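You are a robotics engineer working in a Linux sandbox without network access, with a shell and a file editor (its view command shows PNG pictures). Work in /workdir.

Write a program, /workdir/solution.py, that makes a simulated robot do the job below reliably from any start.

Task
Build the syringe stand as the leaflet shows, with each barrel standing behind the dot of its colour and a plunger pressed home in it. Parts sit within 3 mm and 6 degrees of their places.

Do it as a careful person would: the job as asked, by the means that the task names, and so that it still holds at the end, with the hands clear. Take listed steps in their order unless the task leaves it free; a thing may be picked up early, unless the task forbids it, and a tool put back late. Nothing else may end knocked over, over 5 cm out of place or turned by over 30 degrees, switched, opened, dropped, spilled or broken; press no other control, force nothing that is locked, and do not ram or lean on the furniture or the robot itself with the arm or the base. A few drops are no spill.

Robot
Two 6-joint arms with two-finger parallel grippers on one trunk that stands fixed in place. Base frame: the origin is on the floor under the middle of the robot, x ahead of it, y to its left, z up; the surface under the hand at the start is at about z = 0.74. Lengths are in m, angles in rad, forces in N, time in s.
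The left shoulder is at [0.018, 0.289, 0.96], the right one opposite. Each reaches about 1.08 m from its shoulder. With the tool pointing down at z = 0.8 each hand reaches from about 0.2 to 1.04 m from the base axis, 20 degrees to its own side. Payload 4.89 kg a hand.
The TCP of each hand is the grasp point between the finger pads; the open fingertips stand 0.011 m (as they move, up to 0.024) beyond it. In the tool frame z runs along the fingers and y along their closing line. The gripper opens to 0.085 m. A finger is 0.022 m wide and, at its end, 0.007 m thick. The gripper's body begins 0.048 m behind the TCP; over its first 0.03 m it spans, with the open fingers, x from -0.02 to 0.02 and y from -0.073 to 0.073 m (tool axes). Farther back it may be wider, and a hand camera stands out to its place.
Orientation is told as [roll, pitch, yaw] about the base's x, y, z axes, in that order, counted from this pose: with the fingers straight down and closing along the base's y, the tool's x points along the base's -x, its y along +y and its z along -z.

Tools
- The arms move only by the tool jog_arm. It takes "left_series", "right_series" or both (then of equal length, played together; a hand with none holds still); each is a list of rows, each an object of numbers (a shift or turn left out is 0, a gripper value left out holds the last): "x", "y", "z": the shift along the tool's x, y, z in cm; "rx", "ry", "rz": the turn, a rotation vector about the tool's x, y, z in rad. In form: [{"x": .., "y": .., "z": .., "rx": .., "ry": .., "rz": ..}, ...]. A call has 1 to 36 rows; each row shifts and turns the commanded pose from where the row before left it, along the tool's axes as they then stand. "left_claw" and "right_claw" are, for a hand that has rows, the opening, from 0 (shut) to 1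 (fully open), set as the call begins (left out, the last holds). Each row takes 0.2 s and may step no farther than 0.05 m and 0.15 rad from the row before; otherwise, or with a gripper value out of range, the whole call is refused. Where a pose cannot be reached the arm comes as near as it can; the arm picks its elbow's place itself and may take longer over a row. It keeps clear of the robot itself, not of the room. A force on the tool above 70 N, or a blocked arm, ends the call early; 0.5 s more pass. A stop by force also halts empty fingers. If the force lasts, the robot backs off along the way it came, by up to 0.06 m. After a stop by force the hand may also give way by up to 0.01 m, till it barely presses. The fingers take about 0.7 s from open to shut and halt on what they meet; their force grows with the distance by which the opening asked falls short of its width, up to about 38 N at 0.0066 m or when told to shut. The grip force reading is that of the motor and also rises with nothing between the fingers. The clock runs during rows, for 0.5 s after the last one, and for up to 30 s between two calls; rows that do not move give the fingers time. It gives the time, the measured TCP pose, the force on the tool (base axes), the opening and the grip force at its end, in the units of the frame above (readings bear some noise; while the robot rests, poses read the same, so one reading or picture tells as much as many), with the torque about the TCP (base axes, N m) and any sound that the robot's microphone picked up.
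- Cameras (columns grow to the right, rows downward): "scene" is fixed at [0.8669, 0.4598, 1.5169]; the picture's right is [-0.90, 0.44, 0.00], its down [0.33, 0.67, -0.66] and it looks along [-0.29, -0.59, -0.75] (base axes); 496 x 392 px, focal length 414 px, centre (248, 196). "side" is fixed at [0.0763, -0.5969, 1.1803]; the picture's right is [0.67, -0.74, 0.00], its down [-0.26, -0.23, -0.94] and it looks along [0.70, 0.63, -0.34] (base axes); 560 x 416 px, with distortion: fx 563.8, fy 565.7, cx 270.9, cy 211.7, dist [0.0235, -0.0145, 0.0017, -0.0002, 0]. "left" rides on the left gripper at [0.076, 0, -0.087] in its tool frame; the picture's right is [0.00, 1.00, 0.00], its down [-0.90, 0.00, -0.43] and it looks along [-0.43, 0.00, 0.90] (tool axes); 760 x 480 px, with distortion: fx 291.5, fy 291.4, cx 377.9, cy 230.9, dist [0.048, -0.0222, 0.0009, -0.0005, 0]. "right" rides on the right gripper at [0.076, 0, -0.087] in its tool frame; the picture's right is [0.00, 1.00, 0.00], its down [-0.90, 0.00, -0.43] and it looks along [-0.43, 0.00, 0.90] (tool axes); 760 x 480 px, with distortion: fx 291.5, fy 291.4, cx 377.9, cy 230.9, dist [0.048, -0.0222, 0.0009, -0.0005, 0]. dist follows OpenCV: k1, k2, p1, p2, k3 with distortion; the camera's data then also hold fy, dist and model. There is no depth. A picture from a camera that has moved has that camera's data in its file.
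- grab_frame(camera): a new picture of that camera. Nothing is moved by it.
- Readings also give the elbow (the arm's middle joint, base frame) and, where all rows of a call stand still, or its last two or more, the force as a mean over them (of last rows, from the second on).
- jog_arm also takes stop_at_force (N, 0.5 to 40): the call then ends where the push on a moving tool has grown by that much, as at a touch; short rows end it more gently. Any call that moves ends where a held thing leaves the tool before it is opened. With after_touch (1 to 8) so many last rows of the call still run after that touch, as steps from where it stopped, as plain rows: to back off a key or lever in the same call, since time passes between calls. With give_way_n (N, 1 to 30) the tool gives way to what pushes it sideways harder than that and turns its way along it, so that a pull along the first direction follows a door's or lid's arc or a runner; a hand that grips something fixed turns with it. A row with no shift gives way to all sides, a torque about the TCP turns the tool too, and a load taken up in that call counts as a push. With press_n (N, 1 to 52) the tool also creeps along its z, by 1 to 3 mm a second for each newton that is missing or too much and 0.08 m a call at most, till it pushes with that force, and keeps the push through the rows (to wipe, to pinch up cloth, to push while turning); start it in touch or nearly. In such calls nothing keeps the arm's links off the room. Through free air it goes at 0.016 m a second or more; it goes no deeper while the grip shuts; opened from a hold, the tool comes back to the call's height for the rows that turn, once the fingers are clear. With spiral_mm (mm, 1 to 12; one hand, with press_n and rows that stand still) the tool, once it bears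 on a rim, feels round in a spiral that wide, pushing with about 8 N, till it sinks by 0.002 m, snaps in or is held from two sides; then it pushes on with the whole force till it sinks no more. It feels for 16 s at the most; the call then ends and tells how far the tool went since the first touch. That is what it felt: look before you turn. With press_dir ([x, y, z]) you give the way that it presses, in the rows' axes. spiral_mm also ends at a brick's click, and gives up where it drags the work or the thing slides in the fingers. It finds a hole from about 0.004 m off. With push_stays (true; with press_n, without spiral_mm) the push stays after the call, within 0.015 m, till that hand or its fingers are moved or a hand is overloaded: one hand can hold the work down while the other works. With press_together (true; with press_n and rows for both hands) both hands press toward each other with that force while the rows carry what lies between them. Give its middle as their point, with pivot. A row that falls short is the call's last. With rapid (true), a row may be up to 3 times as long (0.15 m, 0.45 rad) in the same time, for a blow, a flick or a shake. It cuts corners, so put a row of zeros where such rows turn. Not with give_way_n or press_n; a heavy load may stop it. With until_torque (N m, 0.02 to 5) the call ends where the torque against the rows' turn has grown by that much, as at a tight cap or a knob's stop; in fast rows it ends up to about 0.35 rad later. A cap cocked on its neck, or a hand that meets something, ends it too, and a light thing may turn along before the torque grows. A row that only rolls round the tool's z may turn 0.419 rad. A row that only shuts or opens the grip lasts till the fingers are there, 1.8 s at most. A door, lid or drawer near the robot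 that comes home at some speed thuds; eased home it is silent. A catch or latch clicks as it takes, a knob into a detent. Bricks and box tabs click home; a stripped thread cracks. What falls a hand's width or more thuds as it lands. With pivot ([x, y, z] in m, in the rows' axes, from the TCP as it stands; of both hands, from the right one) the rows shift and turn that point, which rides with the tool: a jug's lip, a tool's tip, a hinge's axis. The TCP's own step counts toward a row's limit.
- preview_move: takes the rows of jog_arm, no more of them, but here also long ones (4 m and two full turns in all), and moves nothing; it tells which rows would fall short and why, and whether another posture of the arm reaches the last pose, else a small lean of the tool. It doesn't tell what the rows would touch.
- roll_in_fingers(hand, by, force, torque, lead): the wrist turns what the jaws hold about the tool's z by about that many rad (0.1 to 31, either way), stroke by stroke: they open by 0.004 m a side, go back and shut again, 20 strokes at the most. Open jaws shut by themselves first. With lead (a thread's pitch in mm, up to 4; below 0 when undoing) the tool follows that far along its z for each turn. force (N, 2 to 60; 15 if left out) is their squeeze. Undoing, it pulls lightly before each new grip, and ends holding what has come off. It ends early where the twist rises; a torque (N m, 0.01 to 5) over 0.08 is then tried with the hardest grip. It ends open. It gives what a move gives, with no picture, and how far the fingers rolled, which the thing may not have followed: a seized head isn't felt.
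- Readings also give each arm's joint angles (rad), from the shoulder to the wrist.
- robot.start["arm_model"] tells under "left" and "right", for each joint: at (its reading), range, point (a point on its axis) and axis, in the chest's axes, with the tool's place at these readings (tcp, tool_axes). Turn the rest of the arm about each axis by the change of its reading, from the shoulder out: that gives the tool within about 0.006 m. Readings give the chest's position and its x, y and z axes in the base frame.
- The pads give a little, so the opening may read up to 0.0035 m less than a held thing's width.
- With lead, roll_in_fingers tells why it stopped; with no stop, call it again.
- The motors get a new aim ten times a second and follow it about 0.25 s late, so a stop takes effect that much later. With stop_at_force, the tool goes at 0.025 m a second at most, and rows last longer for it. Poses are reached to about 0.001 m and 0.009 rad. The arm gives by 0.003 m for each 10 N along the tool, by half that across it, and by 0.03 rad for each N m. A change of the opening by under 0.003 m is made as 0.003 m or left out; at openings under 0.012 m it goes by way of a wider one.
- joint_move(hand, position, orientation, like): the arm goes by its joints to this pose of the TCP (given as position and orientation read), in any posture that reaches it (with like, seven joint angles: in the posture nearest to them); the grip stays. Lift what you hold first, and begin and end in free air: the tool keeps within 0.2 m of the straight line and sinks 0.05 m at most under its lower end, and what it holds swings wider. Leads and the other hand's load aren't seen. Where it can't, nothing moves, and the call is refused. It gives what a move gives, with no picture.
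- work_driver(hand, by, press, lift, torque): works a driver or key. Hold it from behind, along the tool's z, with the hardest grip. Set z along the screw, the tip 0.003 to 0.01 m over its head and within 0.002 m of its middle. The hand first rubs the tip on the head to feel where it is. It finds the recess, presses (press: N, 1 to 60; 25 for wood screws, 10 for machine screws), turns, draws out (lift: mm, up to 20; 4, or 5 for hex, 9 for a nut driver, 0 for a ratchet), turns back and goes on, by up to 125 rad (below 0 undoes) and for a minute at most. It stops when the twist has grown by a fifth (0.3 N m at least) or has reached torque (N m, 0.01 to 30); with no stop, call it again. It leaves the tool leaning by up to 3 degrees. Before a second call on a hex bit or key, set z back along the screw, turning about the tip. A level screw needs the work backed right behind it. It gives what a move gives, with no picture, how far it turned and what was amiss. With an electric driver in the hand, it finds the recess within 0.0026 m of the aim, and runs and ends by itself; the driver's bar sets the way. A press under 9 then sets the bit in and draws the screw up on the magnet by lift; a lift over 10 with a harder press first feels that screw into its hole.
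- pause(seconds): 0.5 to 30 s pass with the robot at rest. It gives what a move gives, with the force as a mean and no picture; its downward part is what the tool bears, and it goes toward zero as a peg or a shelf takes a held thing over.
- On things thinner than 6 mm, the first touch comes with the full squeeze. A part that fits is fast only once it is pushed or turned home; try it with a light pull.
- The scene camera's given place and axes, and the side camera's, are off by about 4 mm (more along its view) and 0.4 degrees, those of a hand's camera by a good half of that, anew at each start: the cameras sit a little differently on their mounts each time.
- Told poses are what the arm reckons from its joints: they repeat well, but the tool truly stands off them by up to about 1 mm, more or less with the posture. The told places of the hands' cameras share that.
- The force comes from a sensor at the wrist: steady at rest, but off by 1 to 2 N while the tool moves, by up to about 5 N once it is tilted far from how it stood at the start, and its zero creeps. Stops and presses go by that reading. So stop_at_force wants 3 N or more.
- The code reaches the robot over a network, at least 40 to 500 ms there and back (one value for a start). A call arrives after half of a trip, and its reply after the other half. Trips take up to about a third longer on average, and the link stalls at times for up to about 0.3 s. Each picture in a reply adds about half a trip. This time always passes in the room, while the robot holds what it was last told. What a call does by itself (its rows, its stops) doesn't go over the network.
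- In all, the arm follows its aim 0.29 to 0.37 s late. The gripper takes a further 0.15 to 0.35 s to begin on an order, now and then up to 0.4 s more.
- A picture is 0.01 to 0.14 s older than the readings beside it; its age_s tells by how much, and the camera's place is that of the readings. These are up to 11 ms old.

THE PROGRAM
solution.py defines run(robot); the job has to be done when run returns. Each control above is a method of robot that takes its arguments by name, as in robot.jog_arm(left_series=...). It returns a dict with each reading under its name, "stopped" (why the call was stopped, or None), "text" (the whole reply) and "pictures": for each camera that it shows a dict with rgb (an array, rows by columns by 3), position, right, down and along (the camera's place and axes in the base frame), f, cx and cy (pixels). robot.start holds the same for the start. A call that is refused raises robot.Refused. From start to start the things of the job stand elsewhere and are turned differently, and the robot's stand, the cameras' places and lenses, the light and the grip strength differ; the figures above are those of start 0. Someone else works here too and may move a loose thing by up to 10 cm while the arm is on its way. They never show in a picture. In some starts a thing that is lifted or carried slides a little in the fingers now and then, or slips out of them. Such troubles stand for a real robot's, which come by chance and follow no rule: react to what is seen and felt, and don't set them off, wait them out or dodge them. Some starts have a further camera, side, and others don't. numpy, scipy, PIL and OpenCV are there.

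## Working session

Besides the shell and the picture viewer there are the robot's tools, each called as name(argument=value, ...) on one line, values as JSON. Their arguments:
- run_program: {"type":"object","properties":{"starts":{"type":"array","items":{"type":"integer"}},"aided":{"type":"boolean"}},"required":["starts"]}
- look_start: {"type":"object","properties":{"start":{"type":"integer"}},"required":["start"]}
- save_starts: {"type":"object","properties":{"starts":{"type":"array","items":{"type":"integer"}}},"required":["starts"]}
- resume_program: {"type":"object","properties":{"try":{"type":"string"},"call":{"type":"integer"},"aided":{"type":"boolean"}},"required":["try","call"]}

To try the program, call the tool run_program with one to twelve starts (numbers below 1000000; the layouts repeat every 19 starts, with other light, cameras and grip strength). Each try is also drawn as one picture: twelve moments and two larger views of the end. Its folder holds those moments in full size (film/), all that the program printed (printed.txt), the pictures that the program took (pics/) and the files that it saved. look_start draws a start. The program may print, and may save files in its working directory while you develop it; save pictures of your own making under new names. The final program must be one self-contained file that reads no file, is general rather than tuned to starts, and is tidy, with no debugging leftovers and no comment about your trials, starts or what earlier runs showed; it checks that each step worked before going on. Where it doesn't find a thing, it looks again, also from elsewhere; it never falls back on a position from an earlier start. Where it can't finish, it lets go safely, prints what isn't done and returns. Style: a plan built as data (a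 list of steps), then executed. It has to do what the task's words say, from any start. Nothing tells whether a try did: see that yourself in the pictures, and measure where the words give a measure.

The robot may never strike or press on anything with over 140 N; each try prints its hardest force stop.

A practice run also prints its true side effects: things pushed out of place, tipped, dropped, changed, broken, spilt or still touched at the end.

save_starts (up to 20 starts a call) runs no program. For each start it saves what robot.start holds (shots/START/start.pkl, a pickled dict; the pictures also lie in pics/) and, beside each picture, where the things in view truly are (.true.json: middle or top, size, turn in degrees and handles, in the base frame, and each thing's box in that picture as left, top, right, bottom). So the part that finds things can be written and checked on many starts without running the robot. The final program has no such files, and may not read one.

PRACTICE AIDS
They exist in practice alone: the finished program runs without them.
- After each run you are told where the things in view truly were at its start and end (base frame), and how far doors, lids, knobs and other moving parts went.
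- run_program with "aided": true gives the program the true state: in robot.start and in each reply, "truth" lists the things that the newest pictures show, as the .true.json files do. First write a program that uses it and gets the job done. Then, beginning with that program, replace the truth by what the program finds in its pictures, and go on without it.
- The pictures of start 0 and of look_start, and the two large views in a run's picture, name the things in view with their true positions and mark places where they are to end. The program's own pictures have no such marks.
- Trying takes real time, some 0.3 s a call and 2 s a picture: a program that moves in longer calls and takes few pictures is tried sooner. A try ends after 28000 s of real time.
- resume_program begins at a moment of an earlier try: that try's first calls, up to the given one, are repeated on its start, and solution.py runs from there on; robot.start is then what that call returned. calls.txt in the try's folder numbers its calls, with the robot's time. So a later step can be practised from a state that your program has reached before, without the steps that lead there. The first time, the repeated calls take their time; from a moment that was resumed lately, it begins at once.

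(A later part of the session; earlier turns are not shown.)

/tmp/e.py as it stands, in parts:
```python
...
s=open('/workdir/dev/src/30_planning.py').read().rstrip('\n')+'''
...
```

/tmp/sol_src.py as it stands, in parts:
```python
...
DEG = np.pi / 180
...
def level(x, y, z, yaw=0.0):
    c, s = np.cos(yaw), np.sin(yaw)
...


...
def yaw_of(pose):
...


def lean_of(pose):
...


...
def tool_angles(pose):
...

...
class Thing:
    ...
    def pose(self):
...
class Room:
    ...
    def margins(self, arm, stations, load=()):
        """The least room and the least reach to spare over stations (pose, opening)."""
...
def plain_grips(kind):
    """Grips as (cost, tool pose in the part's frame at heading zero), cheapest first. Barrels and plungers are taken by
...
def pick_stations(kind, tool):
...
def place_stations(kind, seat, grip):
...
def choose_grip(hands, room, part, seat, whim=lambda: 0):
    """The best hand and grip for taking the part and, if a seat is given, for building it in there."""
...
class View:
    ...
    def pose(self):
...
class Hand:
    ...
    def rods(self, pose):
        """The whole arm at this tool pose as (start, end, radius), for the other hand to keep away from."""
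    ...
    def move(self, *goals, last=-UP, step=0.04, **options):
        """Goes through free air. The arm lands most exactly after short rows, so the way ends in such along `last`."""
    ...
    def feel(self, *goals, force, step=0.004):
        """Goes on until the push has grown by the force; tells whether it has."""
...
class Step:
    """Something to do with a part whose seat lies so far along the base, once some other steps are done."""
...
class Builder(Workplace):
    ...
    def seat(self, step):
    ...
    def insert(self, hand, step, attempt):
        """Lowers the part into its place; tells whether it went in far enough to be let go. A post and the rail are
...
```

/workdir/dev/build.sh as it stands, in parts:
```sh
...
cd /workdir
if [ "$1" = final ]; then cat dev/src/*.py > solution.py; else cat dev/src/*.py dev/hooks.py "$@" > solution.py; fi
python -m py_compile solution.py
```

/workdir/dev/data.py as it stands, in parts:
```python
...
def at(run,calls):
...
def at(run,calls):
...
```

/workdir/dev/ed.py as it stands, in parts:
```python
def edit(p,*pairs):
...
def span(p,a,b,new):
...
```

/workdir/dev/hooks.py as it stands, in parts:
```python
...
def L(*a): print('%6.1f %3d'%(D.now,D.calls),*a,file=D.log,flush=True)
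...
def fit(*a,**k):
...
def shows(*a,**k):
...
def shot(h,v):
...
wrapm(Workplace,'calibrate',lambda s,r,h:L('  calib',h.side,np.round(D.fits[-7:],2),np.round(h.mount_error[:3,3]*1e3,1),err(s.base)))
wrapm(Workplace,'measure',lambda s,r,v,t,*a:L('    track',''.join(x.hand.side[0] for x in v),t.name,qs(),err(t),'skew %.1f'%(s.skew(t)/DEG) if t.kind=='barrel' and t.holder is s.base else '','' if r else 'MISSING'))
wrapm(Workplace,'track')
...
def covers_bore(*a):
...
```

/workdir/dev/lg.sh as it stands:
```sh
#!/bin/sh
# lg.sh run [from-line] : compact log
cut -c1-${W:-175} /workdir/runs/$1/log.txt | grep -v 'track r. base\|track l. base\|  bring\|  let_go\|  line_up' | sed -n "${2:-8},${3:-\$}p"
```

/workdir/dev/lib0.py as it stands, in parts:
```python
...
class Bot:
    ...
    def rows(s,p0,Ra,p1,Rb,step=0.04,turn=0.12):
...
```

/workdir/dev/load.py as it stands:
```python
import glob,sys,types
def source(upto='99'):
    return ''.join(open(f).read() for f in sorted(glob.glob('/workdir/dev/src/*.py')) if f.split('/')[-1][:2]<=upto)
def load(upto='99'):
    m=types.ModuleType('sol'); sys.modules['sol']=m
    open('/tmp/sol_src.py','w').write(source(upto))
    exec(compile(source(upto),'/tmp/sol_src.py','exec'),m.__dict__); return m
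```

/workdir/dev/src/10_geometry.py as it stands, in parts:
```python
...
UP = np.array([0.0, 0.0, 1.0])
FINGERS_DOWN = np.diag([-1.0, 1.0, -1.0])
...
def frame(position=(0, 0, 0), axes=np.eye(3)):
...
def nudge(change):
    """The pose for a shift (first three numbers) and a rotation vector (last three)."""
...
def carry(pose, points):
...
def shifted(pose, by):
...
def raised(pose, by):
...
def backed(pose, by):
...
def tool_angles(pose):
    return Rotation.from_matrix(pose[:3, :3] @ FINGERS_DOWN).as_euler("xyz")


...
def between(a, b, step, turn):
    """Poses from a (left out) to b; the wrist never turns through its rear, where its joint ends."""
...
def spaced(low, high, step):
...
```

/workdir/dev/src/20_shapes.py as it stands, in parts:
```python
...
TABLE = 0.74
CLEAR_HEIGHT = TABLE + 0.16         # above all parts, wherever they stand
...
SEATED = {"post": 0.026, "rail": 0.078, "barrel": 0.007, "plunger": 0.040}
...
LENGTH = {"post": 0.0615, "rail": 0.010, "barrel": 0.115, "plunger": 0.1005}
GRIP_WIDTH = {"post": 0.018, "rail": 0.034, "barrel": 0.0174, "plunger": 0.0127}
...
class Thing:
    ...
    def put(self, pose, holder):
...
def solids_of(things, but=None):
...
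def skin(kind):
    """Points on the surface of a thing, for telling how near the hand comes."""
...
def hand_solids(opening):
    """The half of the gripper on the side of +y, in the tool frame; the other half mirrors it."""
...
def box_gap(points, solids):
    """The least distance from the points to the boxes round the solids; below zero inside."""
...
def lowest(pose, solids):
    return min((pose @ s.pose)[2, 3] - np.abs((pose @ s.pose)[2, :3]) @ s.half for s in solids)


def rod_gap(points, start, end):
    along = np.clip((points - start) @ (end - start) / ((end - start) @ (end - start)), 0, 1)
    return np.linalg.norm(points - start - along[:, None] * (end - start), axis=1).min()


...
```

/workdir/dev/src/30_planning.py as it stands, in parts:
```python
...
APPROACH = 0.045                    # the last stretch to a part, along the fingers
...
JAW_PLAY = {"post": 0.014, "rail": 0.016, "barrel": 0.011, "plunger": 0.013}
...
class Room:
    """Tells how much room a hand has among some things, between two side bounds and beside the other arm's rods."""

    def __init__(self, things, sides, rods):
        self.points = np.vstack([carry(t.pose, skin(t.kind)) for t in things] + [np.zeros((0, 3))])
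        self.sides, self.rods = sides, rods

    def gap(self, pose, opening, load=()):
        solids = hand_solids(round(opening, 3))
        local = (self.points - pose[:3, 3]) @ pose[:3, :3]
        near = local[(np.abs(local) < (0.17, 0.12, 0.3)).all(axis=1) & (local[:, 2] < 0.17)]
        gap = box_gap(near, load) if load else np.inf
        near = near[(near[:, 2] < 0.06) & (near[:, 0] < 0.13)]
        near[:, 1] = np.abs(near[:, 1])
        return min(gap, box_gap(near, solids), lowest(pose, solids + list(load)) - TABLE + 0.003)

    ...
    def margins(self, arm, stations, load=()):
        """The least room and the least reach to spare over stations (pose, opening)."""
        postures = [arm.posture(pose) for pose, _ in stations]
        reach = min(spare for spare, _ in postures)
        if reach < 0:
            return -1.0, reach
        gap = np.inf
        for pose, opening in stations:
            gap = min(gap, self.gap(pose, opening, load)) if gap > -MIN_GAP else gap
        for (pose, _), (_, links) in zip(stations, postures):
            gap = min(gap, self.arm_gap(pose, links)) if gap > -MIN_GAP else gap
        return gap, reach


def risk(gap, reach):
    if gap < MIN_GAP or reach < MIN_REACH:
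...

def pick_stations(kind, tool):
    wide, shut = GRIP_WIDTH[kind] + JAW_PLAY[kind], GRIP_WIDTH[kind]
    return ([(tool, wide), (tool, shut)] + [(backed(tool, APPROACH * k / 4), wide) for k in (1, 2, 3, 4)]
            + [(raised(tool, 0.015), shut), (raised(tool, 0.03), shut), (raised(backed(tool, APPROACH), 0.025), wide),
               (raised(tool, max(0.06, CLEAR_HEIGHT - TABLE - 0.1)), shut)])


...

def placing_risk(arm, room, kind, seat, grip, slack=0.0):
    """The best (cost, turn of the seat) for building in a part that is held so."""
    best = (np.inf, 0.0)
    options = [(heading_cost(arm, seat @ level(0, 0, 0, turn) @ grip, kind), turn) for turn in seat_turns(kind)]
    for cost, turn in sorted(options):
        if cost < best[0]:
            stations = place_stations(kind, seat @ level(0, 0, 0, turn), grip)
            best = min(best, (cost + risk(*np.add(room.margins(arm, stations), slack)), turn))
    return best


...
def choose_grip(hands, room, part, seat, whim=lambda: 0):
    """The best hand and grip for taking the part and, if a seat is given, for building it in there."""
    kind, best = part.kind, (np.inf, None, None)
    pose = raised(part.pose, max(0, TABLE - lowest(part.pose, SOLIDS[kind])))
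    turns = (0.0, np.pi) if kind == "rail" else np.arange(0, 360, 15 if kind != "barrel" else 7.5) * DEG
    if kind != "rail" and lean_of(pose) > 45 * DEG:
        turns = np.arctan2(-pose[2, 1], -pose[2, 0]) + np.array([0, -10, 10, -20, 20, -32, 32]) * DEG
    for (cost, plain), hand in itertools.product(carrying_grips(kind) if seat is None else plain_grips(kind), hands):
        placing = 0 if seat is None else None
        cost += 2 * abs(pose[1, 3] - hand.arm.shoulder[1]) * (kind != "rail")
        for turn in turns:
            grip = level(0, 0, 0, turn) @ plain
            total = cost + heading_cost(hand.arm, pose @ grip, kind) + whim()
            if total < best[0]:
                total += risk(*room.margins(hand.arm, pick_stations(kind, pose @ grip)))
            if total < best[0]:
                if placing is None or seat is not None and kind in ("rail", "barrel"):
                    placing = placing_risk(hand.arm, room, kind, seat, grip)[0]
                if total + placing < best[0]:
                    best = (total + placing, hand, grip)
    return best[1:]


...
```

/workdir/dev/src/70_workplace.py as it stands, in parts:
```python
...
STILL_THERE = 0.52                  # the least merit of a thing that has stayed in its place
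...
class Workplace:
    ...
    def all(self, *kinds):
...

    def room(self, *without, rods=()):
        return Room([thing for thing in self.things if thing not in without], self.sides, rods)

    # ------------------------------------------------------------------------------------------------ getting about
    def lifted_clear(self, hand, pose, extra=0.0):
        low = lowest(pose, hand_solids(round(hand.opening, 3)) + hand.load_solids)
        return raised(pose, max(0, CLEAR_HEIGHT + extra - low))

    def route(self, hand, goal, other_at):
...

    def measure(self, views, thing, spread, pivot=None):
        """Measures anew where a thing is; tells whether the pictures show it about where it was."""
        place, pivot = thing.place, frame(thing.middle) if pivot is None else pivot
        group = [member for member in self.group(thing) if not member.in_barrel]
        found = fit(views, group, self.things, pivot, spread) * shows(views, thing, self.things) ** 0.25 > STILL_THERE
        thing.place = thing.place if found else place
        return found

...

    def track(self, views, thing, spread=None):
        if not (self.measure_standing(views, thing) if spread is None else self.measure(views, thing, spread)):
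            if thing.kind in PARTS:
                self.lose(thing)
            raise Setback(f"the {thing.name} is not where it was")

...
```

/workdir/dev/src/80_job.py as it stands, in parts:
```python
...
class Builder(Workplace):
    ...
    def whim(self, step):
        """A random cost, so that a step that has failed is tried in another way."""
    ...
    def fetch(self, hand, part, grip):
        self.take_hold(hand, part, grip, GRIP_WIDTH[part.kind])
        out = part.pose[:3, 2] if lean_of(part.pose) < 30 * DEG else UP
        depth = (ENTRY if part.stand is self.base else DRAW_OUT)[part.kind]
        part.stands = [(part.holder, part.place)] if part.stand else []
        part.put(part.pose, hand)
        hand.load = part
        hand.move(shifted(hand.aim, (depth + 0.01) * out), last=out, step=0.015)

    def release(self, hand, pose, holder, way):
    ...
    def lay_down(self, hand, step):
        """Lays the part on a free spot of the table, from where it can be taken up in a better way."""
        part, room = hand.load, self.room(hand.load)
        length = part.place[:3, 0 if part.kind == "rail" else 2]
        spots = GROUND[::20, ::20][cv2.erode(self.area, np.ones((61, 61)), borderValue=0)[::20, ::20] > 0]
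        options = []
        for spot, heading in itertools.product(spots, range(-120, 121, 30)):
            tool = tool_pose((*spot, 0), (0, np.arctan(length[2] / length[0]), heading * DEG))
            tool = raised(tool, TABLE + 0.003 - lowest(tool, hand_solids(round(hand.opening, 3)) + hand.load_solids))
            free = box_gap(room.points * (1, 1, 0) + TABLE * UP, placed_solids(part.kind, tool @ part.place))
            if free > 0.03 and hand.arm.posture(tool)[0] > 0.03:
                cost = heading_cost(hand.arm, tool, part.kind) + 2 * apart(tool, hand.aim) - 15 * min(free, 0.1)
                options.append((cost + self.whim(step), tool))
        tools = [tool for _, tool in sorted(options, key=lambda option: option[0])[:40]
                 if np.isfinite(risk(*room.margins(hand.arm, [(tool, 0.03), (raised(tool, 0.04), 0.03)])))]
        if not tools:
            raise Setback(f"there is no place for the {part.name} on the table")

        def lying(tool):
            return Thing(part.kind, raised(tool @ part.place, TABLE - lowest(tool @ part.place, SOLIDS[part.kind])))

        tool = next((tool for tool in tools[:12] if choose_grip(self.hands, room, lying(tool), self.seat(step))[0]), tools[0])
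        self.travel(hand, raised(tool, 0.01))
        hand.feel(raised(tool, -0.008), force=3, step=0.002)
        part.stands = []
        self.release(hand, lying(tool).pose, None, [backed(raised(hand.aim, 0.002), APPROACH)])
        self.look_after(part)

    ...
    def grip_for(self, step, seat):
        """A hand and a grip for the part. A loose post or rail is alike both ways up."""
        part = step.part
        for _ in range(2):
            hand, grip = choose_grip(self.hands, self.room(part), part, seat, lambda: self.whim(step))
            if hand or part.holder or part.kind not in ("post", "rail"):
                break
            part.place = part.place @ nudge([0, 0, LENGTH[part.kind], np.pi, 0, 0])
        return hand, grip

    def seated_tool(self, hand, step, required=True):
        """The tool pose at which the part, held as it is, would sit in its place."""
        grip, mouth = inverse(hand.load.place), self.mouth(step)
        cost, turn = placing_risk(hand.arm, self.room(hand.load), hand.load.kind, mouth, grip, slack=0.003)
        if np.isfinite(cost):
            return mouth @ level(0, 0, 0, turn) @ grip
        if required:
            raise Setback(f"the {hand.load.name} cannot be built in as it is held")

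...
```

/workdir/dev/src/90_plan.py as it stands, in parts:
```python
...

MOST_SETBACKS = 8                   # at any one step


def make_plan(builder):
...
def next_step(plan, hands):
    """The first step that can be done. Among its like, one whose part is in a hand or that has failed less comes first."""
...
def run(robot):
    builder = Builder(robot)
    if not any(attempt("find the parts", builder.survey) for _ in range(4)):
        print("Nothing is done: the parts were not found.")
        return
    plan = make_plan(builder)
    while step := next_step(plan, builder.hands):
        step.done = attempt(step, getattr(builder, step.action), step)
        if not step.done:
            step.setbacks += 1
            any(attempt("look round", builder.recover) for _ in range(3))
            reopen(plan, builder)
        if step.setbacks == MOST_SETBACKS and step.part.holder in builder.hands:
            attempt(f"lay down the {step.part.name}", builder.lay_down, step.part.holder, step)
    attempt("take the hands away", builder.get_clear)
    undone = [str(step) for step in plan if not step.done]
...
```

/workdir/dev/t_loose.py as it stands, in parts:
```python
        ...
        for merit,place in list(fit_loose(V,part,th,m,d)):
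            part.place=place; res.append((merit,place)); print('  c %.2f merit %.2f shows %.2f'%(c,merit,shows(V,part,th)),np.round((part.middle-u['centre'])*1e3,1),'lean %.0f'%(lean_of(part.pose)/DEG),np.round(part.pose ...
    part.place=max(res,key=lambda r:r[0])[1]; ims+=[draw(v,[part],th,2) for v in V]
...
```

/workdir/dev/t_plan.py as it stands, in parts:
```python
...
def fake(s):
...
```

View /workdir/runs/022_start17/film.png

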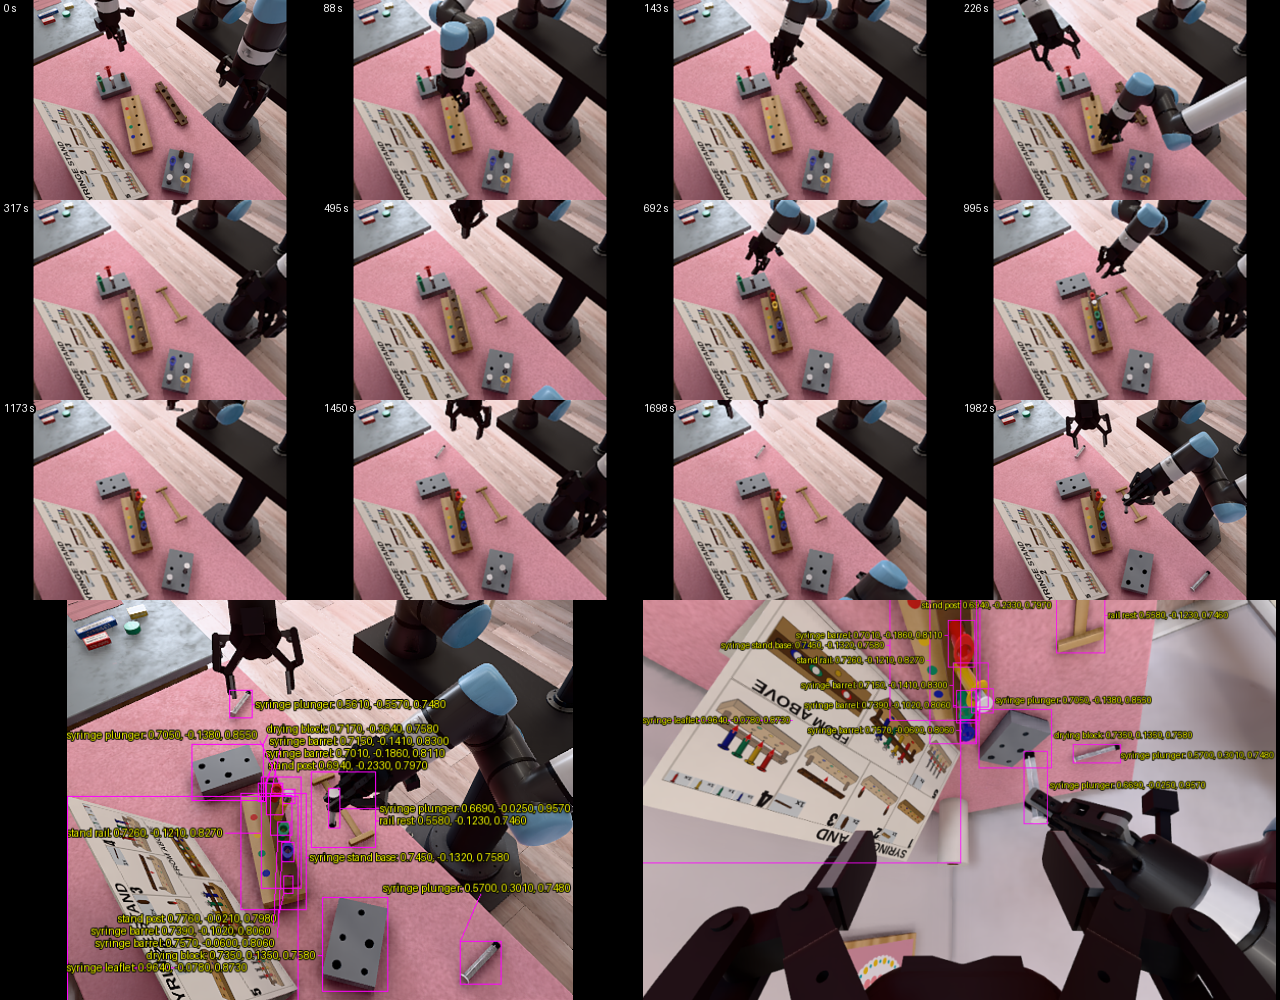

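```bash
cd /workdir && f() { dev/lg.sh $1 | grep -v 'take_stock\|  recover\|watch \|lines\|track lrlr [bl][lea][oas]\|    load'; }; f 022_start15 | grep -A200 'DROP.*barrel' | grep '==\|red\|loose\|!!!!\|fetch\|insert\|\*' | head -56 | cut -c1-165; echo; f 022_start18 | grep -B12 -A14 -m1 'no grip on the red' | cut -c1-165
```

```text
 414.3 145   DROP lift red barrel [ 0.633 -0.198  0.831]
 443.2 155       * 13 (right hand): the held thing left the tool; the commanded pose is now the measured one  [-3.7, 1.2, 0.5] [0.6839, 0.0936, 0.9603]
 443.2 155 !!!! travel the red barrel has slipped out fits [0.36 0.36 0.26]
 483.8 169     loose [0.81 0.18]
 483.8 169     loose [0.48 0.18]
 483.8 169   sought red barrel err   0.7   1.5   0.5 rel   0.9   0.7   0.3 dyaw -0.8 lean 89.6/89 [0.806 0.099 0.75 ] [0.93 0.93 0.73 0.56 0.55 0.12]
 483.8 169 == build in the red barrel -0.069
 483.8 169   fetch left 0.818 0.143 0.768 r-11 t-19 h67 ahead 20.0
 494.7 172     track l red barrel q 0.96 c 0.56 err   0.7   1.5   0.7 rel   0.8   0.7   0.5 dyaw -0.6 lean 89.6/89  
 503.9 175     track l red barrel q 0.98 c 0.63 err   0.5   1.3   0.5 rel   0.6   0.5   0.2 dyaw -0.7 lean 89.6/89  
 508.3 176       * 12 (left hand): F  [-1.0, 0.4, -0.5] [0.8176, 0.1428, 0.7681]
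 510.7 177   fetched op 0.0172
 543.6 188       * 18 (left hand): F  [3.2, 0.1, 0.6] [0.6672, 0.1144, 0.9026]
 543.6 190   insert False 0.667 0.116 0.903 r0 t69 h-16 height 51.4
 566.6 200       * 36 (left hand): F  [4.1, 0.4, -0.9] [0.6693, 0.1136, 0.8578]
 566.6 202   insert True 0.669 0.115 0.858 r0 t72 h-14 height 7.9
 574.6 206     track lr red barrel q 0.67 c 0.72 err   0.6   1.2   0.5 rel  -0.4   0.3   0.3 dyaw 52.5 lean 1.3/0 skew -2.9 
 574.6 206 == build in the yellow barrel -0.023
 574.6 206   fetch left 0.637 0.341 0.837 r0 t40 h24 ahead 12.0
 598.8 214   fetched op 0.0172
 630.5 227   insert True 0.684 0.064 0.859 r1 t38 h1 height 23.7
 636.1 231 == build in the green barrel 0.023
 636.1 231   fetch right 0.668 -0.143 0.837 r0 t40 h7 ahead 12.0
 666.8 240   fetched op 0.0172
 700.1 251   insert True 0.679 0.017 0.858 r0 t40 h2 height 21.4
 705.8 255 == inspect the base 0.0
 723.3 260     track ll red barrel q 0.38 c 0.59 err  -0.1   1.3   0.4 rel  -0.5   0.3   0.3 dyaw 52.5 lean 1.3/0 skew -2.9 MISSING
 723.3 260 !!!! track the red barrel is not where it was fits [0.74 0.38 0.59]
 757.0 274     track ll red barrel q 0.54 c 0.47 err  -0.3   1.3   0.2 rel  -0.5   0.3   0.3 dyaw 52.6 lean 1.3/0 skew -2.9 MISSING
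 766.8 278     track ll red barrel q 0.46 c 0.52 err   0.8   1.1  -0.6 rel   0.4   0.2  -0.5 dyaw 55.5 lean 0.0/0 skew 0.0 MISSING
 777.3 282     loose [0.4  0.16]
 777.3 282     loose [0.3  0.31]
 789.5 286     loose [0.11 0.13]
 789.5 286     loose [0.55 0.31]
 801.8 290     loose [0.12 0.13]
 801.8 290     loose [0.21 0.24]
 813.1 294     loose [0.29 0.11]
 813.1 294     loose [0.08 0.06]
 813.1 294   sought red barrel err   7.6  -2.9  -1.0 rel   7.2  -3.8  -0.9 dyaw -2.0 lean 8.2/0 [0.694 0.107 0.804] [0.27 0.33 0.07 0.33 0.4  0.07]
 813.1 294 == build in the red barrel -0.069
 839.1 296     track l red barrel q 0.93 c 0.62 err   7.5  -3.0  -0.5 rel   7.1  -3.9  -0.4 dyaw -0.5 lean 8.2/0  
 842.6 297 !!!! travel there is no free way for the left hand fits [0.07 0.93 0.62]
 868.1 308 == build in the red barrel -0.069
 868.1 308   fetch left 0.705 0.117 0.856 r-9 t-45 h14 ahead 25.0
 894.3 311     track l red barrel q 0.85 c 0.18 err   7.5  -3.2  -0.1 rel   7.4  -3.9  -0.1 dyaw 2.0 lean 8.2/0  
 900.2 314     track l red barrel q 0.70 c 0.08 err   7.5  -3.2  -0.1 rel   7.4  -3.9  -0.1 dyaw 2.0 lean 8.2/0  MISSING
 900.2 314 !!!! track the red barrel is not where it was fits [0.18 0.7  0.08]
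 940.1 330     track ll red barrel q 0.41 c 0.48 err  -0.1   1.2   0.2 rel  -0.6   0.3   0.3 dyaw 52.6 lean 1.3/0 skew -2.9 MISSING
 949.9 334     track ll red barrel q 0.51 c 0.47 err   0.6   1.1  -0.5 rel   0.3   0.3  -0.5 dyaw 55.5 lean 0.0/0 skew 0.0 MISSING
 960.8 338     loose [0.01 0.01]
 960.8 338     loose [0.41 0.32]
 973.1 342     loose [0.05 0.12]
 973.1 342     loose [0.25 0.3 ]
 985.5 346     loose [0.1 0. ]
 985.5 346     loose [0.21 0.37]
 996.7 350     loose [0.32 0.28]

 932.9 335       * 9 (right hand): F  [0.2, 0.4, 1.6] [0.6601, -0.5404, 0.7669]
 957.0 346     loose [0.86 0.45]
 957.0 346     loose [0.51 0.28]
 957.0 346   sought red barrel err  -0.8   0.3  -0.2 dyaw -0.3 lean 88.9/89 [ 0.643 -0.541  0.749] [0.65 0.88 0.94 0.51 0.53 0.81]
 957.0 346   fetch right 0.660 -0.544 0.767 r10 t1 h-0 ahead 18.0
 964.7 349     track r red barrel q 0.84 c 0.91 err  -1.0   0.4   0.0 dyaw -0.6 lean 88.9/89  
 972.7 352     track r red barrel q 0.92 c 0.87 err  -0.8   0.6   0.4 dyaw -0.4 lean 88.9/89  
 978.3 354   fetched op 0.0167
 980.4 355   lay_down
1016.9 368     loose [0.45 0.83]
1016.9 368     loose [0.27 0.49]
1016.9 368   sought red barrel err  -1.0   1.0   0.1 dyaw 0.0 lean 89.2/89 [ 0.643 -0.541  0.749] [0.49 0.5  0.81 0.7  0.84 0.94]
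1016.9 368 !!!! build_in no grip on the red barrel has room fits [0.7  0.84 0.94]
1039.9 378 == build in the red barrel -0.069
1039.9 378   fetch right 0.660 -0.544 0.767 r10 t1 h-1 ahead 18.0
1049.3 381     track r red barrel q 0.82 c 0.92 err  -0.9   1.0   0.2 dyaw 0.2 lean 89.2/89  
1057.3 384     track r red barrel q 0.92 c 0.86 err  -1.1   1.1   0.8 dyaw -0.0 lean 89.2/89  
1062.9 386   fetched op 0.0171
1064.9 387   lay_down
1087.1 390       * 9 (right hand): F  [-0.3, 0.9, 1.1] [0.6591, -0.6, 0.7678]
1111.0 401     loose [0.84 0.43]
1111.0 401     loose [0.25 0.5 ]
1111.0 401   sought red barrel err  -0.4   1.2   0.5 dyaw 0.4 lean 89.2/89 [ 0.643 -0.603  0.75 ] [0.45 0.46 0.81 0.71 0.85 0.94]
1111.0 401   fetch right 0.660 -0.603 0.768 r-0 t1 h-1 ahead 18.0
1118.5 404     track r red barrel q 0.84 c 0.94 err  -0.3   1.4   0.3 dyaw 0.1 lean 89.2/89  
1126.7 407     track r red barrel q 0.89 c 0.93 err  -0.3   1.2   0.4 dyaw 0.3 lean 89.2/89  
1132.3 409   fetched op 0.0171
```

```bash
cd /workdir && f() { dev/lg.sh $1 | grep -v 'take_stock\|  recover\|watch \|lines\|track lrlr [bl][lea][oas]\|    load\|loose'; }; f 022_start18 | grep -A300 'DROP.*barrel' | grep '==\|sought\|!!!!\|fetch \|insert\|lay_down\|drag\|DROP' | head -48 | cut -c1-150
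```

```text
 627.8 235   DROP hover blue barrel [0.619 0.058 0.964]
 633.7 238 !!!! travel the blue barrel has slipped out fits [0.9  0.9  0.87]
 668.0 252   sought blue barrel err  -1.0   1.0   0.1 rel   0.5   0.9  -0.5 dyaw -0.1 lean 89.1/89 [ 0.631 -0.033  0.749] [0.48 0.44 0.81 0.93 0.93 0.
 668.0 252 == build in the blue barrel 0.069
 668.0 252   fetch right 0.624 -0.072 0.758 r37 t-28 h-73 ahead 12.0
 695.5 261 !!!! take_hold the fingers met something on their way to the blue barrel fits [0.95 0.99 0.94]
 735.2 277   sought blue barrel err  -0.9   1.0  -0.4 rel   0.6   0.8  -0.5 dyaw -0.2 lean 88.9/89 [ 0.631 -0.033  0.749] [0.93 0.93 0.92 0.48 0.49 0.
 735.2 277 == build in the red barrel -0.069
 735.2 277   fetch right 0.684 -0.364 0.828 r-0 t70 h33 ahead 20.0
 769.5 286   lay_down
 821.5 300   sought red barrel err  -0.6   0.7   0.4 dyaw 0.2 lean 89.3/89 [ 0.635 -0.53   0.749] [0.81 0.86 0.93 0.44 0.5  0.8 ]
 821.5 300   fetch right 0.653 -0.533 0.767 r10 t1 h1 ahead 18.0
 845.1 309   lay_down
 890.1 323   sought red barrel err  -0.4   0.7   0.3 dyaw 0.2 lean 89.3/89 [ 0.643 -0.543  0.749] [0.45 0.49 0.8  0.82 0.87 0.95]
 890.1 323   fetch right 0.660 -0.547 0.767 r10 t1 h-1 ahead 18.0
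 913.4 332   lay_down
 957.0 346   sought red barrel err  -0.8   0.3  -0.2 dyaw -0.3 lean 88.9/89 [ 0.643 -0.541  0.749] [0.65 0.88 0.94 0.51 0.53 0.81]
 957.0 346   fetch right 0.660 -0.544 0.767 r10 t1 h-0 ahead 18.0
 980.4 355   lay_down
1016.9 368   sought red barrel err  -1.0   1.0   0.1 dyaw 0.0 lean 89.2/89 [ 0.643 -0.541  0.749] [0.49 0.5  0.81 0.7  0.84 0.94]
1016.9 368 !!!! build_in no grip on the red barrel has room fits [0.7  0.84 0.94]
1039.9 378 == build in the red barrel -0.069
1039.9 378   fetch right 0.660 -0.544 0.767 r10 t1 h-1 ahead 18.0
1064.9 387   lay_down
1111.0 401   sought red barrel err  -0.4   1.2   0.5 dyaw 0.4 lean 89.2/89 [ 0.643 -0.603  0.75 ] [0.45 0.46 0.81 0.71 0.85 0.94]
1111.0 401   fetch right 0.660 -0.603 0.768 r-0 t1 h-1 ahead 18.0
1134.4 410   lay_down
1179.6 424   sought red barrel err  -0.7   0.6   0.3 dyaw 0.1 lean 89.2/89 [ 0.642 -0.6    0.749] [0.86 0.87 0.94 0.41 0.46 0.81]
1179.6 424   fetch right 0.659 -0.600 0.768 r0 t1 h-0 ahead 18.0
1203.3 433   lay_down
1247.5 447   sought red barrel err  -1.0   1.1   0.2 dyaw -0.0 lean 89.2/89 [ 0.703 -0.598  0.749] [0.46 0.45 0.81 0.83 0.87 0.94]
1247.5 447   fetch right 0.720 -0.598 0.767 r-0 t1 h0 ahead 18.0
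1270.8 456   lay_down
1314.4 470   sought red barrel err  -0.9   0.4   0.1 dyaw -0.4 lean 89.3/89 [ 0.703 -0.541  0.749] [0.47 0.49 0.8  0.84 0.88 0.94]
1314.4 470 !!!! build_in no grip on the red barrel has room fits [0.84 0.88 0.94]
1337.9 480 == build in the yellow barrel -0.023
1337.9 480   fetch left 0.717 0.230 0.832 r0 t35 h-21 ahead 12.0
1401.3 499   insert True 0.737 -0.079 0.860 r-0 t35 h24 height 26.9
1406.8 503 == build in the green barrel 0.023
1406.8 503   fetch right 0.746 -0.307 0.831 r0 t35 h-4 ahead 12.0
1469.5 523   insert True 0.720 -0.036 0.857 r0 t35 h23 height 25.2
1475.0 527 == build in the blue barrel 0.069
1475.0 527   fetch left 0.629 -0.078 0.768 r0 t-24 h-93 ahead 20.5
1541.2 549   insert True 0.694 0.001 0.860 r-0 t65 h31 height 8.4
1548.2 553 == build in the red barrel -0.069
1548.2 553   fetch right 0.749 -0.541 0.768 r-0 t-29 h-0 ahead 21.5
1611.7 575   insert True 0.750 -0.124 0.860 r-0 t59 h30 height 8.2
1618.6 579 == inspect the base 0.0
```

```bash
cd /workdir && cat dev/t_plan.py; cat > /tmp/t1.py <<'EOF'
import os,sys; os.environ['UPTO']='99'; sys.path.insert(0,'/workdir/dev')
from data import *
V,th=at('022_start18',[280,281,282])
print([v.shot['call'] for v in V])
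for t in th: print(t.name,np.round(t.middle,3),round(yaw_of(t.pose)/DEG),round(lean_of(t.pose)/DEG),t.holder.name if isinstance(t.holder,Thing) else t.holder)
EOF
python /tmp/t1.py
```

```text
import os; os.environ['UPTO']='99'
from data import *
import time
class R: pass
def fake(s):
    r=R(); r.start=start(s); b=Builder(r); b.things=world(s); b.base=b.things[0]; b.holes=dict(zip(COLOURS,BARREL_HOLES)); b.things[1].put(b.things[1].pose,b.things[2])
    LE={4:(.99,-.04,-92),5:(.81,.2,-84),7:(.89,.06,-79),8:(.86,.06,-93),9:(1.07,-.1,-91),10:(.93,-.11,-111),11:(.99,0,-95),12:(1.07,.02,-76),13:(1.07,.07,-89)}
    if s in LE: b.things.append(Thing('leaflet',level(*LE[s][:2],TABLE,LE[s][2]*DEG)))
    b.moves=0; yc=np.mean([t.pose[1,3] for t in b.all('block')]); b.sides=(yc-.73,yc+.73)
    def follow(h,poses,opening=None,**o):
        h.pose=h.aim=poses[-1]; b.moves+=1
        if opening is not None: h.readings[h.side+'_opening']=max(opening,GRIP_WIDTH[b.kind]) if not opening else opening; h.readings[h.side+'_gripper_force']=30
    for h in b.hands: h.follow=follow.__get__(h); h.look=lambda:None; h.aim=h.pose=mirrored(h,*OVERVIEWS[0][1])
    b.track=lambda *a:None; b.area=np.uint8((GROUND[...,0]>.4)&(GROUND[...,0]<1.15)&(abs(GROUND[...,1]-yc)<.65)); b.first_views=b.views=lambda h:None; b.measure_load=lambda *a:None; b.measure_seated=lambda *a:True
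    return b
if __name__=='__main__':
  for s in map(int,sys.argv[1:]):
    b=fake(s); t0=time.time(); out=[]; mid=carry(b.base.pose,SLAB*UP)
    for h in b.hands:
        for tilt,heading in CALIBRATION:
            try: b.stand_off(h,mirrored(h,mid*(1,h.sign,1),tilt,heading),mid)
            except Setback as e: out.append('CAL %s'%e)
    for st in make_plan(b):
        p=st.part; b.kind=p.kind
        try:
            if st.action=='press': st.setbacks=0; b.press(st)
            elif st.action=='inspect': b.inspect(st)
            elif st.action=='square':
                p.put(p.pose@level(0,0,0,np.random.choice([-12,12])*DEG),b.base); b.kind='post'; th=b.take_hold; b.take_hold=lambda h,p,g,w:(out.append('sq%s%.0f t%.0f'%(h.side[0],w*1e3,-tool_angles(p.pose@g)[1]/DEG)),th(h,p,g,w)); b.square(st); b.take_hold=th
            elif st.action=='build_in':
                c=0; h,g=choose_grip(b.hands,b.room(p),p,b.seat(st))
                if h is None: raise Setback('NONE')
                a=tool_angles(p.pose@g)/DEG; b.fetch(h,p,g); b.bring(h,st); b.line_up(h,st); b.insert(h,st,0); a2=tool_angles(h.aim)/DEG; w=tool_angles(h.other.aim)/DEG
                out.append('%s%.1f t%.0f %.0f>%.0f w%.0f/%.0f'%(h.side[0],c,-a[1],a[2],a2[2],w[2]-a2[2],100*np.linalg.norm((h.other.aim@h.other.mount)[:3,3]-np.r_[b.seat(st)[:2,3],.85]))); b.let_go(h,st)
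        except Setback as e:
            if 'snap' in str(e): continue
            out.append('!!%s %s'%(st,e)); p.put(b.seat(st),b.base)
            for h in b.hands: h.load=None; h.aim=h.pose=mirrored(h,*PARKED[0])
    print(s,'%.0fs'%(time.time()-t0),b.moves,'|'.join(out),flush=True)
[280]
base [ 0.744 -0.051  0.758] 114 0 None
block [0.666 0.223 0.757] -111 0 None
yellow barrel [0.724 0.227 0.804] -111 0 block
plunger [0.677 0.245 0.793] -111 0 block
plunger [0.706 0.181 0.793] -111 0 block
block [ 0.699 -0.329  0.757] -94 0 None
post [ 0.78  -0.157  0.797] -81 0 base
red barrel [ 0.699 -0.354  0.804] -4 0 block
green barrel [ 0.753 -0.308  0.804] -94 0 block
plunger [ 0.703 -0.304  0.793] -94 0 block
plunger [ 0.749 -0.358  0.793] -94 0 block
rest [ 0.565 -0.082  0.757] 104 0 None
leaflet [ 0.915 -0.102  0.761] -80 0 None
post [0.689 0.048 0.797] -126 1 base
rail [ 0.733 -0.054  0.825] 113 1 base
blue barrel [ 0.631 -0.033  0.749] -3 89 None
```

```bash
cd /workdir && cat > /tmp/t1.py <<'EOF'
import os,sys; os.environ['UPTO']='99'; sys.path.insert(0,'/workdir/dev')
from t_plan import *
V,th=at('022_start18',[280])
b=fake(18); b.things=th; b.base=th[0]
p=[t for t in th if t.name=='red barrel'][0]; st=Step('build_in',p,-.069)
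for sides in (b.sides,(-.75,.75)):
    b.sides=sides; print(sides)
    h,g=choose_grip(b.hands,b.room(p),p,b.seat(st)); print(h and (h.side,np.round(tool_angles(p.pose@g)/DEG)))
room=b.room(p); hand=b.hands[1]
for cost,plain in plain_grips('barrel'):
    out=[]
    for turn in np.arange(0,360,15)*DEG:
        grip=level(0,0,0,turn)@plain; g1=room.margins(hand.arm,pick_stations('barrel',p.pose@grip))
        if g1[0]>0:
            g2=max((room.margins(hand.arm,place_stations('barrel',b.seat(st)@level(0,0,0,t),grip))[0],t) for t in (0,np.pi))
            out.append('%.0f:%.0f/%.1f'%(tool_angles(p.pose@grip)[2]/DEG,g1[0]*1e3,g2[0]*1e3))
    print(round(-tool_angles(plain)[1]/DEG),' '.join(out))
EOF
python /tmp/t1.py 2>&1 | grep -v Warn
```

```text
(np.float64(-0.7841312350055251), np.float64(0.6758687649944749))
None
(-0.75, 0.75)
None
50 -4:13/0.2 11:13/0.7 26:14/0.5 41:15/0.3 56:14/0.1 71:13/0.5 86:13/1.1 101:6/0.2 -19:6/0.5
45 -4:13/0.9 11:14/0.5 26:16/0.6 41:17/0.9 56:16/0.3 71:14/0.5 86:13/0.2 101:5/0.1 -19:5/0.5
55 -4:13/0.9 11:12/0.6 26:13/0.4 41:14/1.1 56:13/0.5 71:12/0.1 -19:7/0.4
40 -4:11/1.4 11:15/0.4 26:16/0.4 41:17/0.8 56:16/0.5 71:15/0.4 86:11/0.7 101:3/0.2 -19:3/0.1
35 -4:7/0.7 11:14/0.6 26:16/0.6 41:17/0.5 56:16/0.2 71:14/0.6 86:7/1.5
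65 -4:13/0.6 11:15/-1000.0 26:19/0.4 41:22/0.3 -34:5/-1000.0 -19:11/0.3
60 -4:13/-0.0 11:15/0.5 26:18/0.5 41:22/1.2 56:18/0.8 71:5/0.7 131:1/-7.7 -49:1/-7.7 -34:6/-3.3 -19:11/1.0
70 -4:13/0.5 11:16/-1000.0 26:19/0.7 -34:4/-1000.0 -19:11/0.4
55 -4:13/0.4 11:15/0.3 26:18/0.5 41:21/0.3 56:18/0.6 71:15/0.6 131:1/-2.3 -79:0/0.3 -49:1/-2.3 -34:7/-4.4 -19:11/0.5
```

```bash
cd /workdir && grep -n 'lowest(' dev/src/*.py | cut -c1-170; cat > /tmp/e3.py <<'EOF'
import sys; sys.path.insert(0,'/workdir/dev')
from ed import *
edit('src/10_geometry.py',('''    return Rotation.from_matrix(pose[:3, :3] @ FINGERS_DOWN).as_euler("xyz")
''','''    axes = pose[:3, :3] @ FINGERS_DOWN
    return np.array([np.arctan2(axes[2, 1], axes[2, 2]), -np.arcsin(np.clip(axes[2, 0], -1, 1)), yaw_of(axes)])
'''))
edit('src/20_shapes.py',('''def rod_gap(''','''def hand_low(pose, opening, load=()):
    """The height of the lowest point of the hand and its load."""
    half = hand_solids(round(opening, 3))
    return min(lowest(pose, half + list(load)), lowest(pose * (1, -1, 1, 1), half))


def rod_gap('''),
('''    return min((pose @ s.pose)[2, 3] - np.abs((pose @ s.pose)[2, :3]) @ s.half for s in solids)
''','''    rows, halves = pose[2] @ np.array([s.pose for s in solids]), np.array([s.half for s in solids])
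    return (rows[:, 3] - (np.abs(rows[:, :3]) * halves).sum(axis=1)).min()
'''))
edit('src/30_planning.py',
('''    """Tells how much room a hand has among some things, between two side bounds and beside the other arm's rods."""

    def __init__(self, things, sides, rods):
''','''    """Tells how much room a hand has among some things, between two side bounds and beside the other arm's rods.
    The slack is added to all margins."""

    def __init__(self, things, sides, rods, slack):
'''),
('        self.sides, self.rods = sides, rods\n','        self.solids, self.sides, self.rods, self.slack = solids_of(things), sides, rods, slack\n'),
('''        solids = hand_solids(round(opening, 3))
        local =''','''        local ='''),
('box_gap(near, solids), lowest(pose, solids + list(load)) - TABLE + 0.003)','box_gap(near, hand_solids(round(opening, 3))), hand_low(pose, opening, load) - TABLE + 0.002)'),
('''        return gap, reach


''','''        return gap + self.slack, reach + self.slack

    def slide_out(self, part):
        """The shortest level shift after which a part can be lifted without catching on anything."""
        points, best = carry(part.pose, skin(part.kind)) + 0.002 * UP, (-np.inf, 0 * UP)
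        least = min(box_gap(points, self.solids), 0.003) - 0.0015
        for distance, heading in itertools.product((0, 0.008, 0.02, 0.04, 0.07, 0.11), range(0, 360, 20)):
            shift, cost = distance * level(0, 0, 0, heading * DEG)[:3, 0], 0.02 * distance
            if part.holder or best[0] >= 0.005 - cost:
                break
            if all(box_gap(points + share * shift, self.solids) > least for share in np.linspace(0, 1, 8)):
                gap = min(box_gap(points + shift + height * UP, self.solids) for height in spaced(0.012, 0.12, 0.008))
                best = max(best, (min(gap, 0.005) - cost, shift), key=lambda option: option[0])
        return best[1]


'''),
('''def pick_stations(kind, tool):
    wide, shut = GRIP_WIDTH[kind] + JAW_PLAY[kind], GRIP_WIDTH[kind]
    return ([(tool, wide), (tool, shut)] + [(backed(tool, APPROACH * k / 4), wide) for k in (1, 2, 3, 4)]
            + [(raised(tool, 0.015), shut), (raised(tool, 0.03), shut), (raised(backed(tool, APPROACH), 0.025), wide),
               (raised(tool, max(0.06, CLEAR_HEIGHT - TABLE - 0.1)), shut)])
''','''def pick_stations(kind, tool, slide):
    wide, shut = GRIP_WIDTH[kind] + JAW_PLAY[kind], GRIP_WIDTH[kind]
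    return ([(backed(tool, APPROACH * k / 4), wide) for k in range(5)] + [(raised(backed(tool, APPROACH), 0.025), wide)]
            + [(pose, shut) for pose in between(tool, shifted(tool, slide), 0.015, 1)]
            + [(shifted(tool, slide + height * UP), shut) for height in (0.015, 0.03, 0.06)])
'''),
('def placing_risk(arm, room, kind, seat, grip, slack=0.0):','def placing_risk(arm, room, kind, seat, grip):'),
('risk(*np.add(room.margins(arm, stations), slack))','risk(*room.margins(arm, stations))'),
('''    kind, best = part.kind, (np.inf, None, None)
''','''    kind, slide, best = part.kind, room.slide_out(part), (np.inf, None, None)
'''),
('pick_stations(kind, pose @ grip))','pick_stations(kind, pose @ grip, slide))'))
edit('src/70_workplace.py',
('''    def room(self, *without, rods=()):
        return Room([thing for thing in self.things if thing not in without], self.sides, rods)
''','''    def room(self, *without, rods=(), slack=0.0):
        return Room([thing for thing in self.things if thing not in without], self.sides, rods, slack)
'''),
('''        low = lowest(pose, hand_solids(round(hand.opening, 3)) + hand.load_solids)
        return raised(pose, max(0, CLEAR_HEIGHT + extra - low))
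''','''        return raised(pose, max(0, CLEAR_HEIGHT + extra - hand_low(pose, hand.opening, hand.load_solids)))
'''))
span('src/70_workplace.py','    def measure(self','    def track(self','''    def measure(self, views, thing, spread, pivot=None, turns=(0,)):
        """Measures anew where a thing is; tells whether the pictures show it about where it was. While the fit is poor,
        it is tried with the thing turned about its axis."""
        place, pivot = thing.place, frame(thing.middle) if pivot is None else pivot
        group, found = [member for member in self.group(thing) if not member.in_barrel], [(STILL_THERE, place)]
        for turn in turns:
            thing.place = place @ level(0, 0, 0, turn * DEG)
            merit = fit(views, group, self.things, pivot, spread) * shows(views, thing, self.things) ** 0.25
            found.append((merit - 0.06 * bool(turn), thing.place))
            if merit > 0.75:
                break
        merit, thing.place = max(found, key=lambda entry: entry[0])
        return merit > STILL_THERE

    def measure_standing(self, views, part):
        """The same for a part in a block or in the stand, with the play that it has there. One that is found within
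        the measuring error of its seat's height is counted as sitting right down."""
        if part.in_barrel:
            return covers_bore(views, part, self.things)
        lean, turn = (0.4 if part.kind == "rail" else 1.5) * DEG, {"barrel": 7, "rail": 0.5}.get(part.kind, 0) * DEG
        spread = np.array([0.0007, 0.0007, 0.002 if part.holder is self.base else 0.0005, lean, lean, turn])
        pivot = part.pose @ frame(min(0.03, LENGTH[part.kind] / 2) * UP)
        found = self.measure(views, part, spread, pivot, (0, 30, -30, 60, -60, 90) if part.kind == "barrel" else (0,))
        x, y, z = part.place[:3, 3]
        if part.holder is self.base and z < SEATED[part.kind] + 0.003:
            part.place = frame((x, y, SEATED[part.kind]), part.place[:3, :3])
            if part.kind == "rail" and lean_of(part.place) < 1.5 * DEG:
                part.place = level(x, y, SEATED["rail"], yaw_of(part.place))
        return found

''')
edit('src/80_job.py',
('''        part.stands = [(part.holder, part.place)] if part.stand else []
        part.put(part.pose, hand)
        hand.load = part
        hand.move(shifted(hand.aim, (depth + 0.01) * out), last=out, step=0.015)
''','''        slide = self.room(part).slide_out(part)
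        part.stands = [(part.holder, part.place)] if part.stand else []
        part.put(part.pose, hand)
        hand.load = part
        if slide.any():
            hand.feel(raised(hand.aim, 0.002), shifted(hand.aim, slide + 0.002 * UP), force=8)
        hand.move(shifted(hand.aim, (depth + 0.01) * out), last=out, step=0.015)
'''),
('lowest(tool, hand_solids(round(hand.opening, 3)) + hand.load_solids)','hand_low(tool, hand.opening, hand.load_solids)'),
('''        """A hand and a grip for the part. A loose post or rail is alike both ways up."""
        part = step.part
        for _ in range(2):
            hand, grip = choose_grip(self.hands, self.room(part), part, seat, lambda: self.whim(step))
            if hand or part.holder or part.kind not in ("post", "rail"):
                break
            part.place = part.place @ nudge([0, 0, LENGTH[part.kind], np.pi, 0, 0])
        return hand, grip
''','''        """A hand and a grip for the part, if need be with scant room. A loose post or rail is alike both ways up."""
        part = step.part
        places = [part.place]
        if part.kind in ("post", "rail") and not part.holder:
            places.append(part.place @ nudge([0, 0, LENGTH[part.kind], np.pi, 0, 0]))
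        for slack, part.place in itertools.product((0, 0.0015), places):
            hand, grip = choose_grip(self.hands, self.room(part, slack=slack), part, seat, lambda: self.whim(step))
            if hand:
                break
        return hand, grip
'''),
('self.room(hand.load), hand.load.kind, mouth, grip, slack=0.003)','self.room(hand.load, slack=0.003), hand.load.kind, mouth, grip)'))
edit('src/90_plan.py',('MOST_SETBACKS = 8                   # at any one step\n','MOST_SETBACKS = 8                   # at any one step\nMOST_IN_ALL = 40\n'),
('    while step := next_step(plan, builder.hands):\n','    while (step := next_step(plan, builder.hands)) and sum(step.setbacks for step in plan) < MOST_IN_ALL:\n'))
edit('hooks.py',("lambda s,r,v,t,*a:L('    track'","lambda s,r,v,t,*a,**k:L('    track'"))
EOF
python /tmp/e3.py && cat > /tmp/t2.py <<'EOF'
import os,sys; os.environ['UPTO']='99'; sys.path.insert(0,'/workdir/dev')
from data import *
import time
for run,calls,c,yaw,rolls in (('022_start7',[111,113],(0.581,0.045,0.757),-119,(0,)),('022_start7',[115,117],(0.581,0.045,0.757),-119,(0,)),('022_start9',[122,124],(0.808,-0.097,0.752),98,(25,-25,0))):
    V,th=at(run,calls); p=[t for t in th if t.kind=='rail'][0]
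    for r in rolls:
        piv=level(*c,yaw*DEG)@nudge([0,0,0,r*DEG,0,0]); p.put(piv@frame((0,0,-.005)),None); t0=time.time()
        for sh,tu in ((.004,4*DEG),(.0015,2*DEG)): q=fit(V,[p],th,piv,(sh,sh,sh,tu,tu/2,tu/2),strict=True)
        q2=fit(V,[p],th,piv,[1e-4]*6); print(run,r,'strict %.2f all %.2f shows %.2f'%(q,q2,shows(V,p,th)),np.round((p.middle-c)*1e3,1),'lean %.0f'%(lean_of(p.pose)/DEG),'%.1fs'%(time.time()-t0))
EOF
python /tmp/t2.py
```

```text
dev/src/20_shapes.py:198:def lowest(pose, solids):
dev/src/30_planning.py:27:        return min(gap, box_gap(near, solids), lowest(pose, solids + list(load)) - TABLE + 0.003)
dev/src/30_planning.py:107:    return max(0.0, floor + 0.004 - lowest(grip, hand_solids(round(GRIP_WIDTH[kind], 3))[:1]))
dev/src/30_planning.py:161:    pose = raised(part.pose, max(0, TABLE - lowest(part.pose, SOLIDS[kind])))
dev/src/70_workplace.py:49:        low = lowest(pose, hand_solids(round(hand.opening, 3)) + hand.load_solids)
dev/src/80_job.py:122:            tool = raised(tool, TABLE + 0.003 - lowest(tool, hand_solids(round(hand.opening, 3)) + hand.load_solids))
dev/src/80_job.py:133:            return Thing(part.kind, raised(tool @ part.place, TABLE - lowest(tool @ part.place, SOLIDS[part.kind])))
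022_start7 0 strict 0.73 all 0.81 shows 0.85 [ 1.7  1.1 -1.4] lean 1 0.6s
022_start7 0 strict 0.78 all 0.82 shows 0.91 [ 1.8  1.1 -1.2] lean 1 0.5s
022_start9 25 strict 0.69 all 0.80 shows 0.46 [ 0.1 -1.  -1.7] lean 26 0.6s
022_start9 -25 strict 0.32 all 0.49 shows 0.48 [ 1.7 -0.9 -3.2] lean 33 0.5s
022_start9 0 strict 0.38 all 0.51 shows 0.59 [-0.5 -1.2 -3.5] lean 0 0.5s
```

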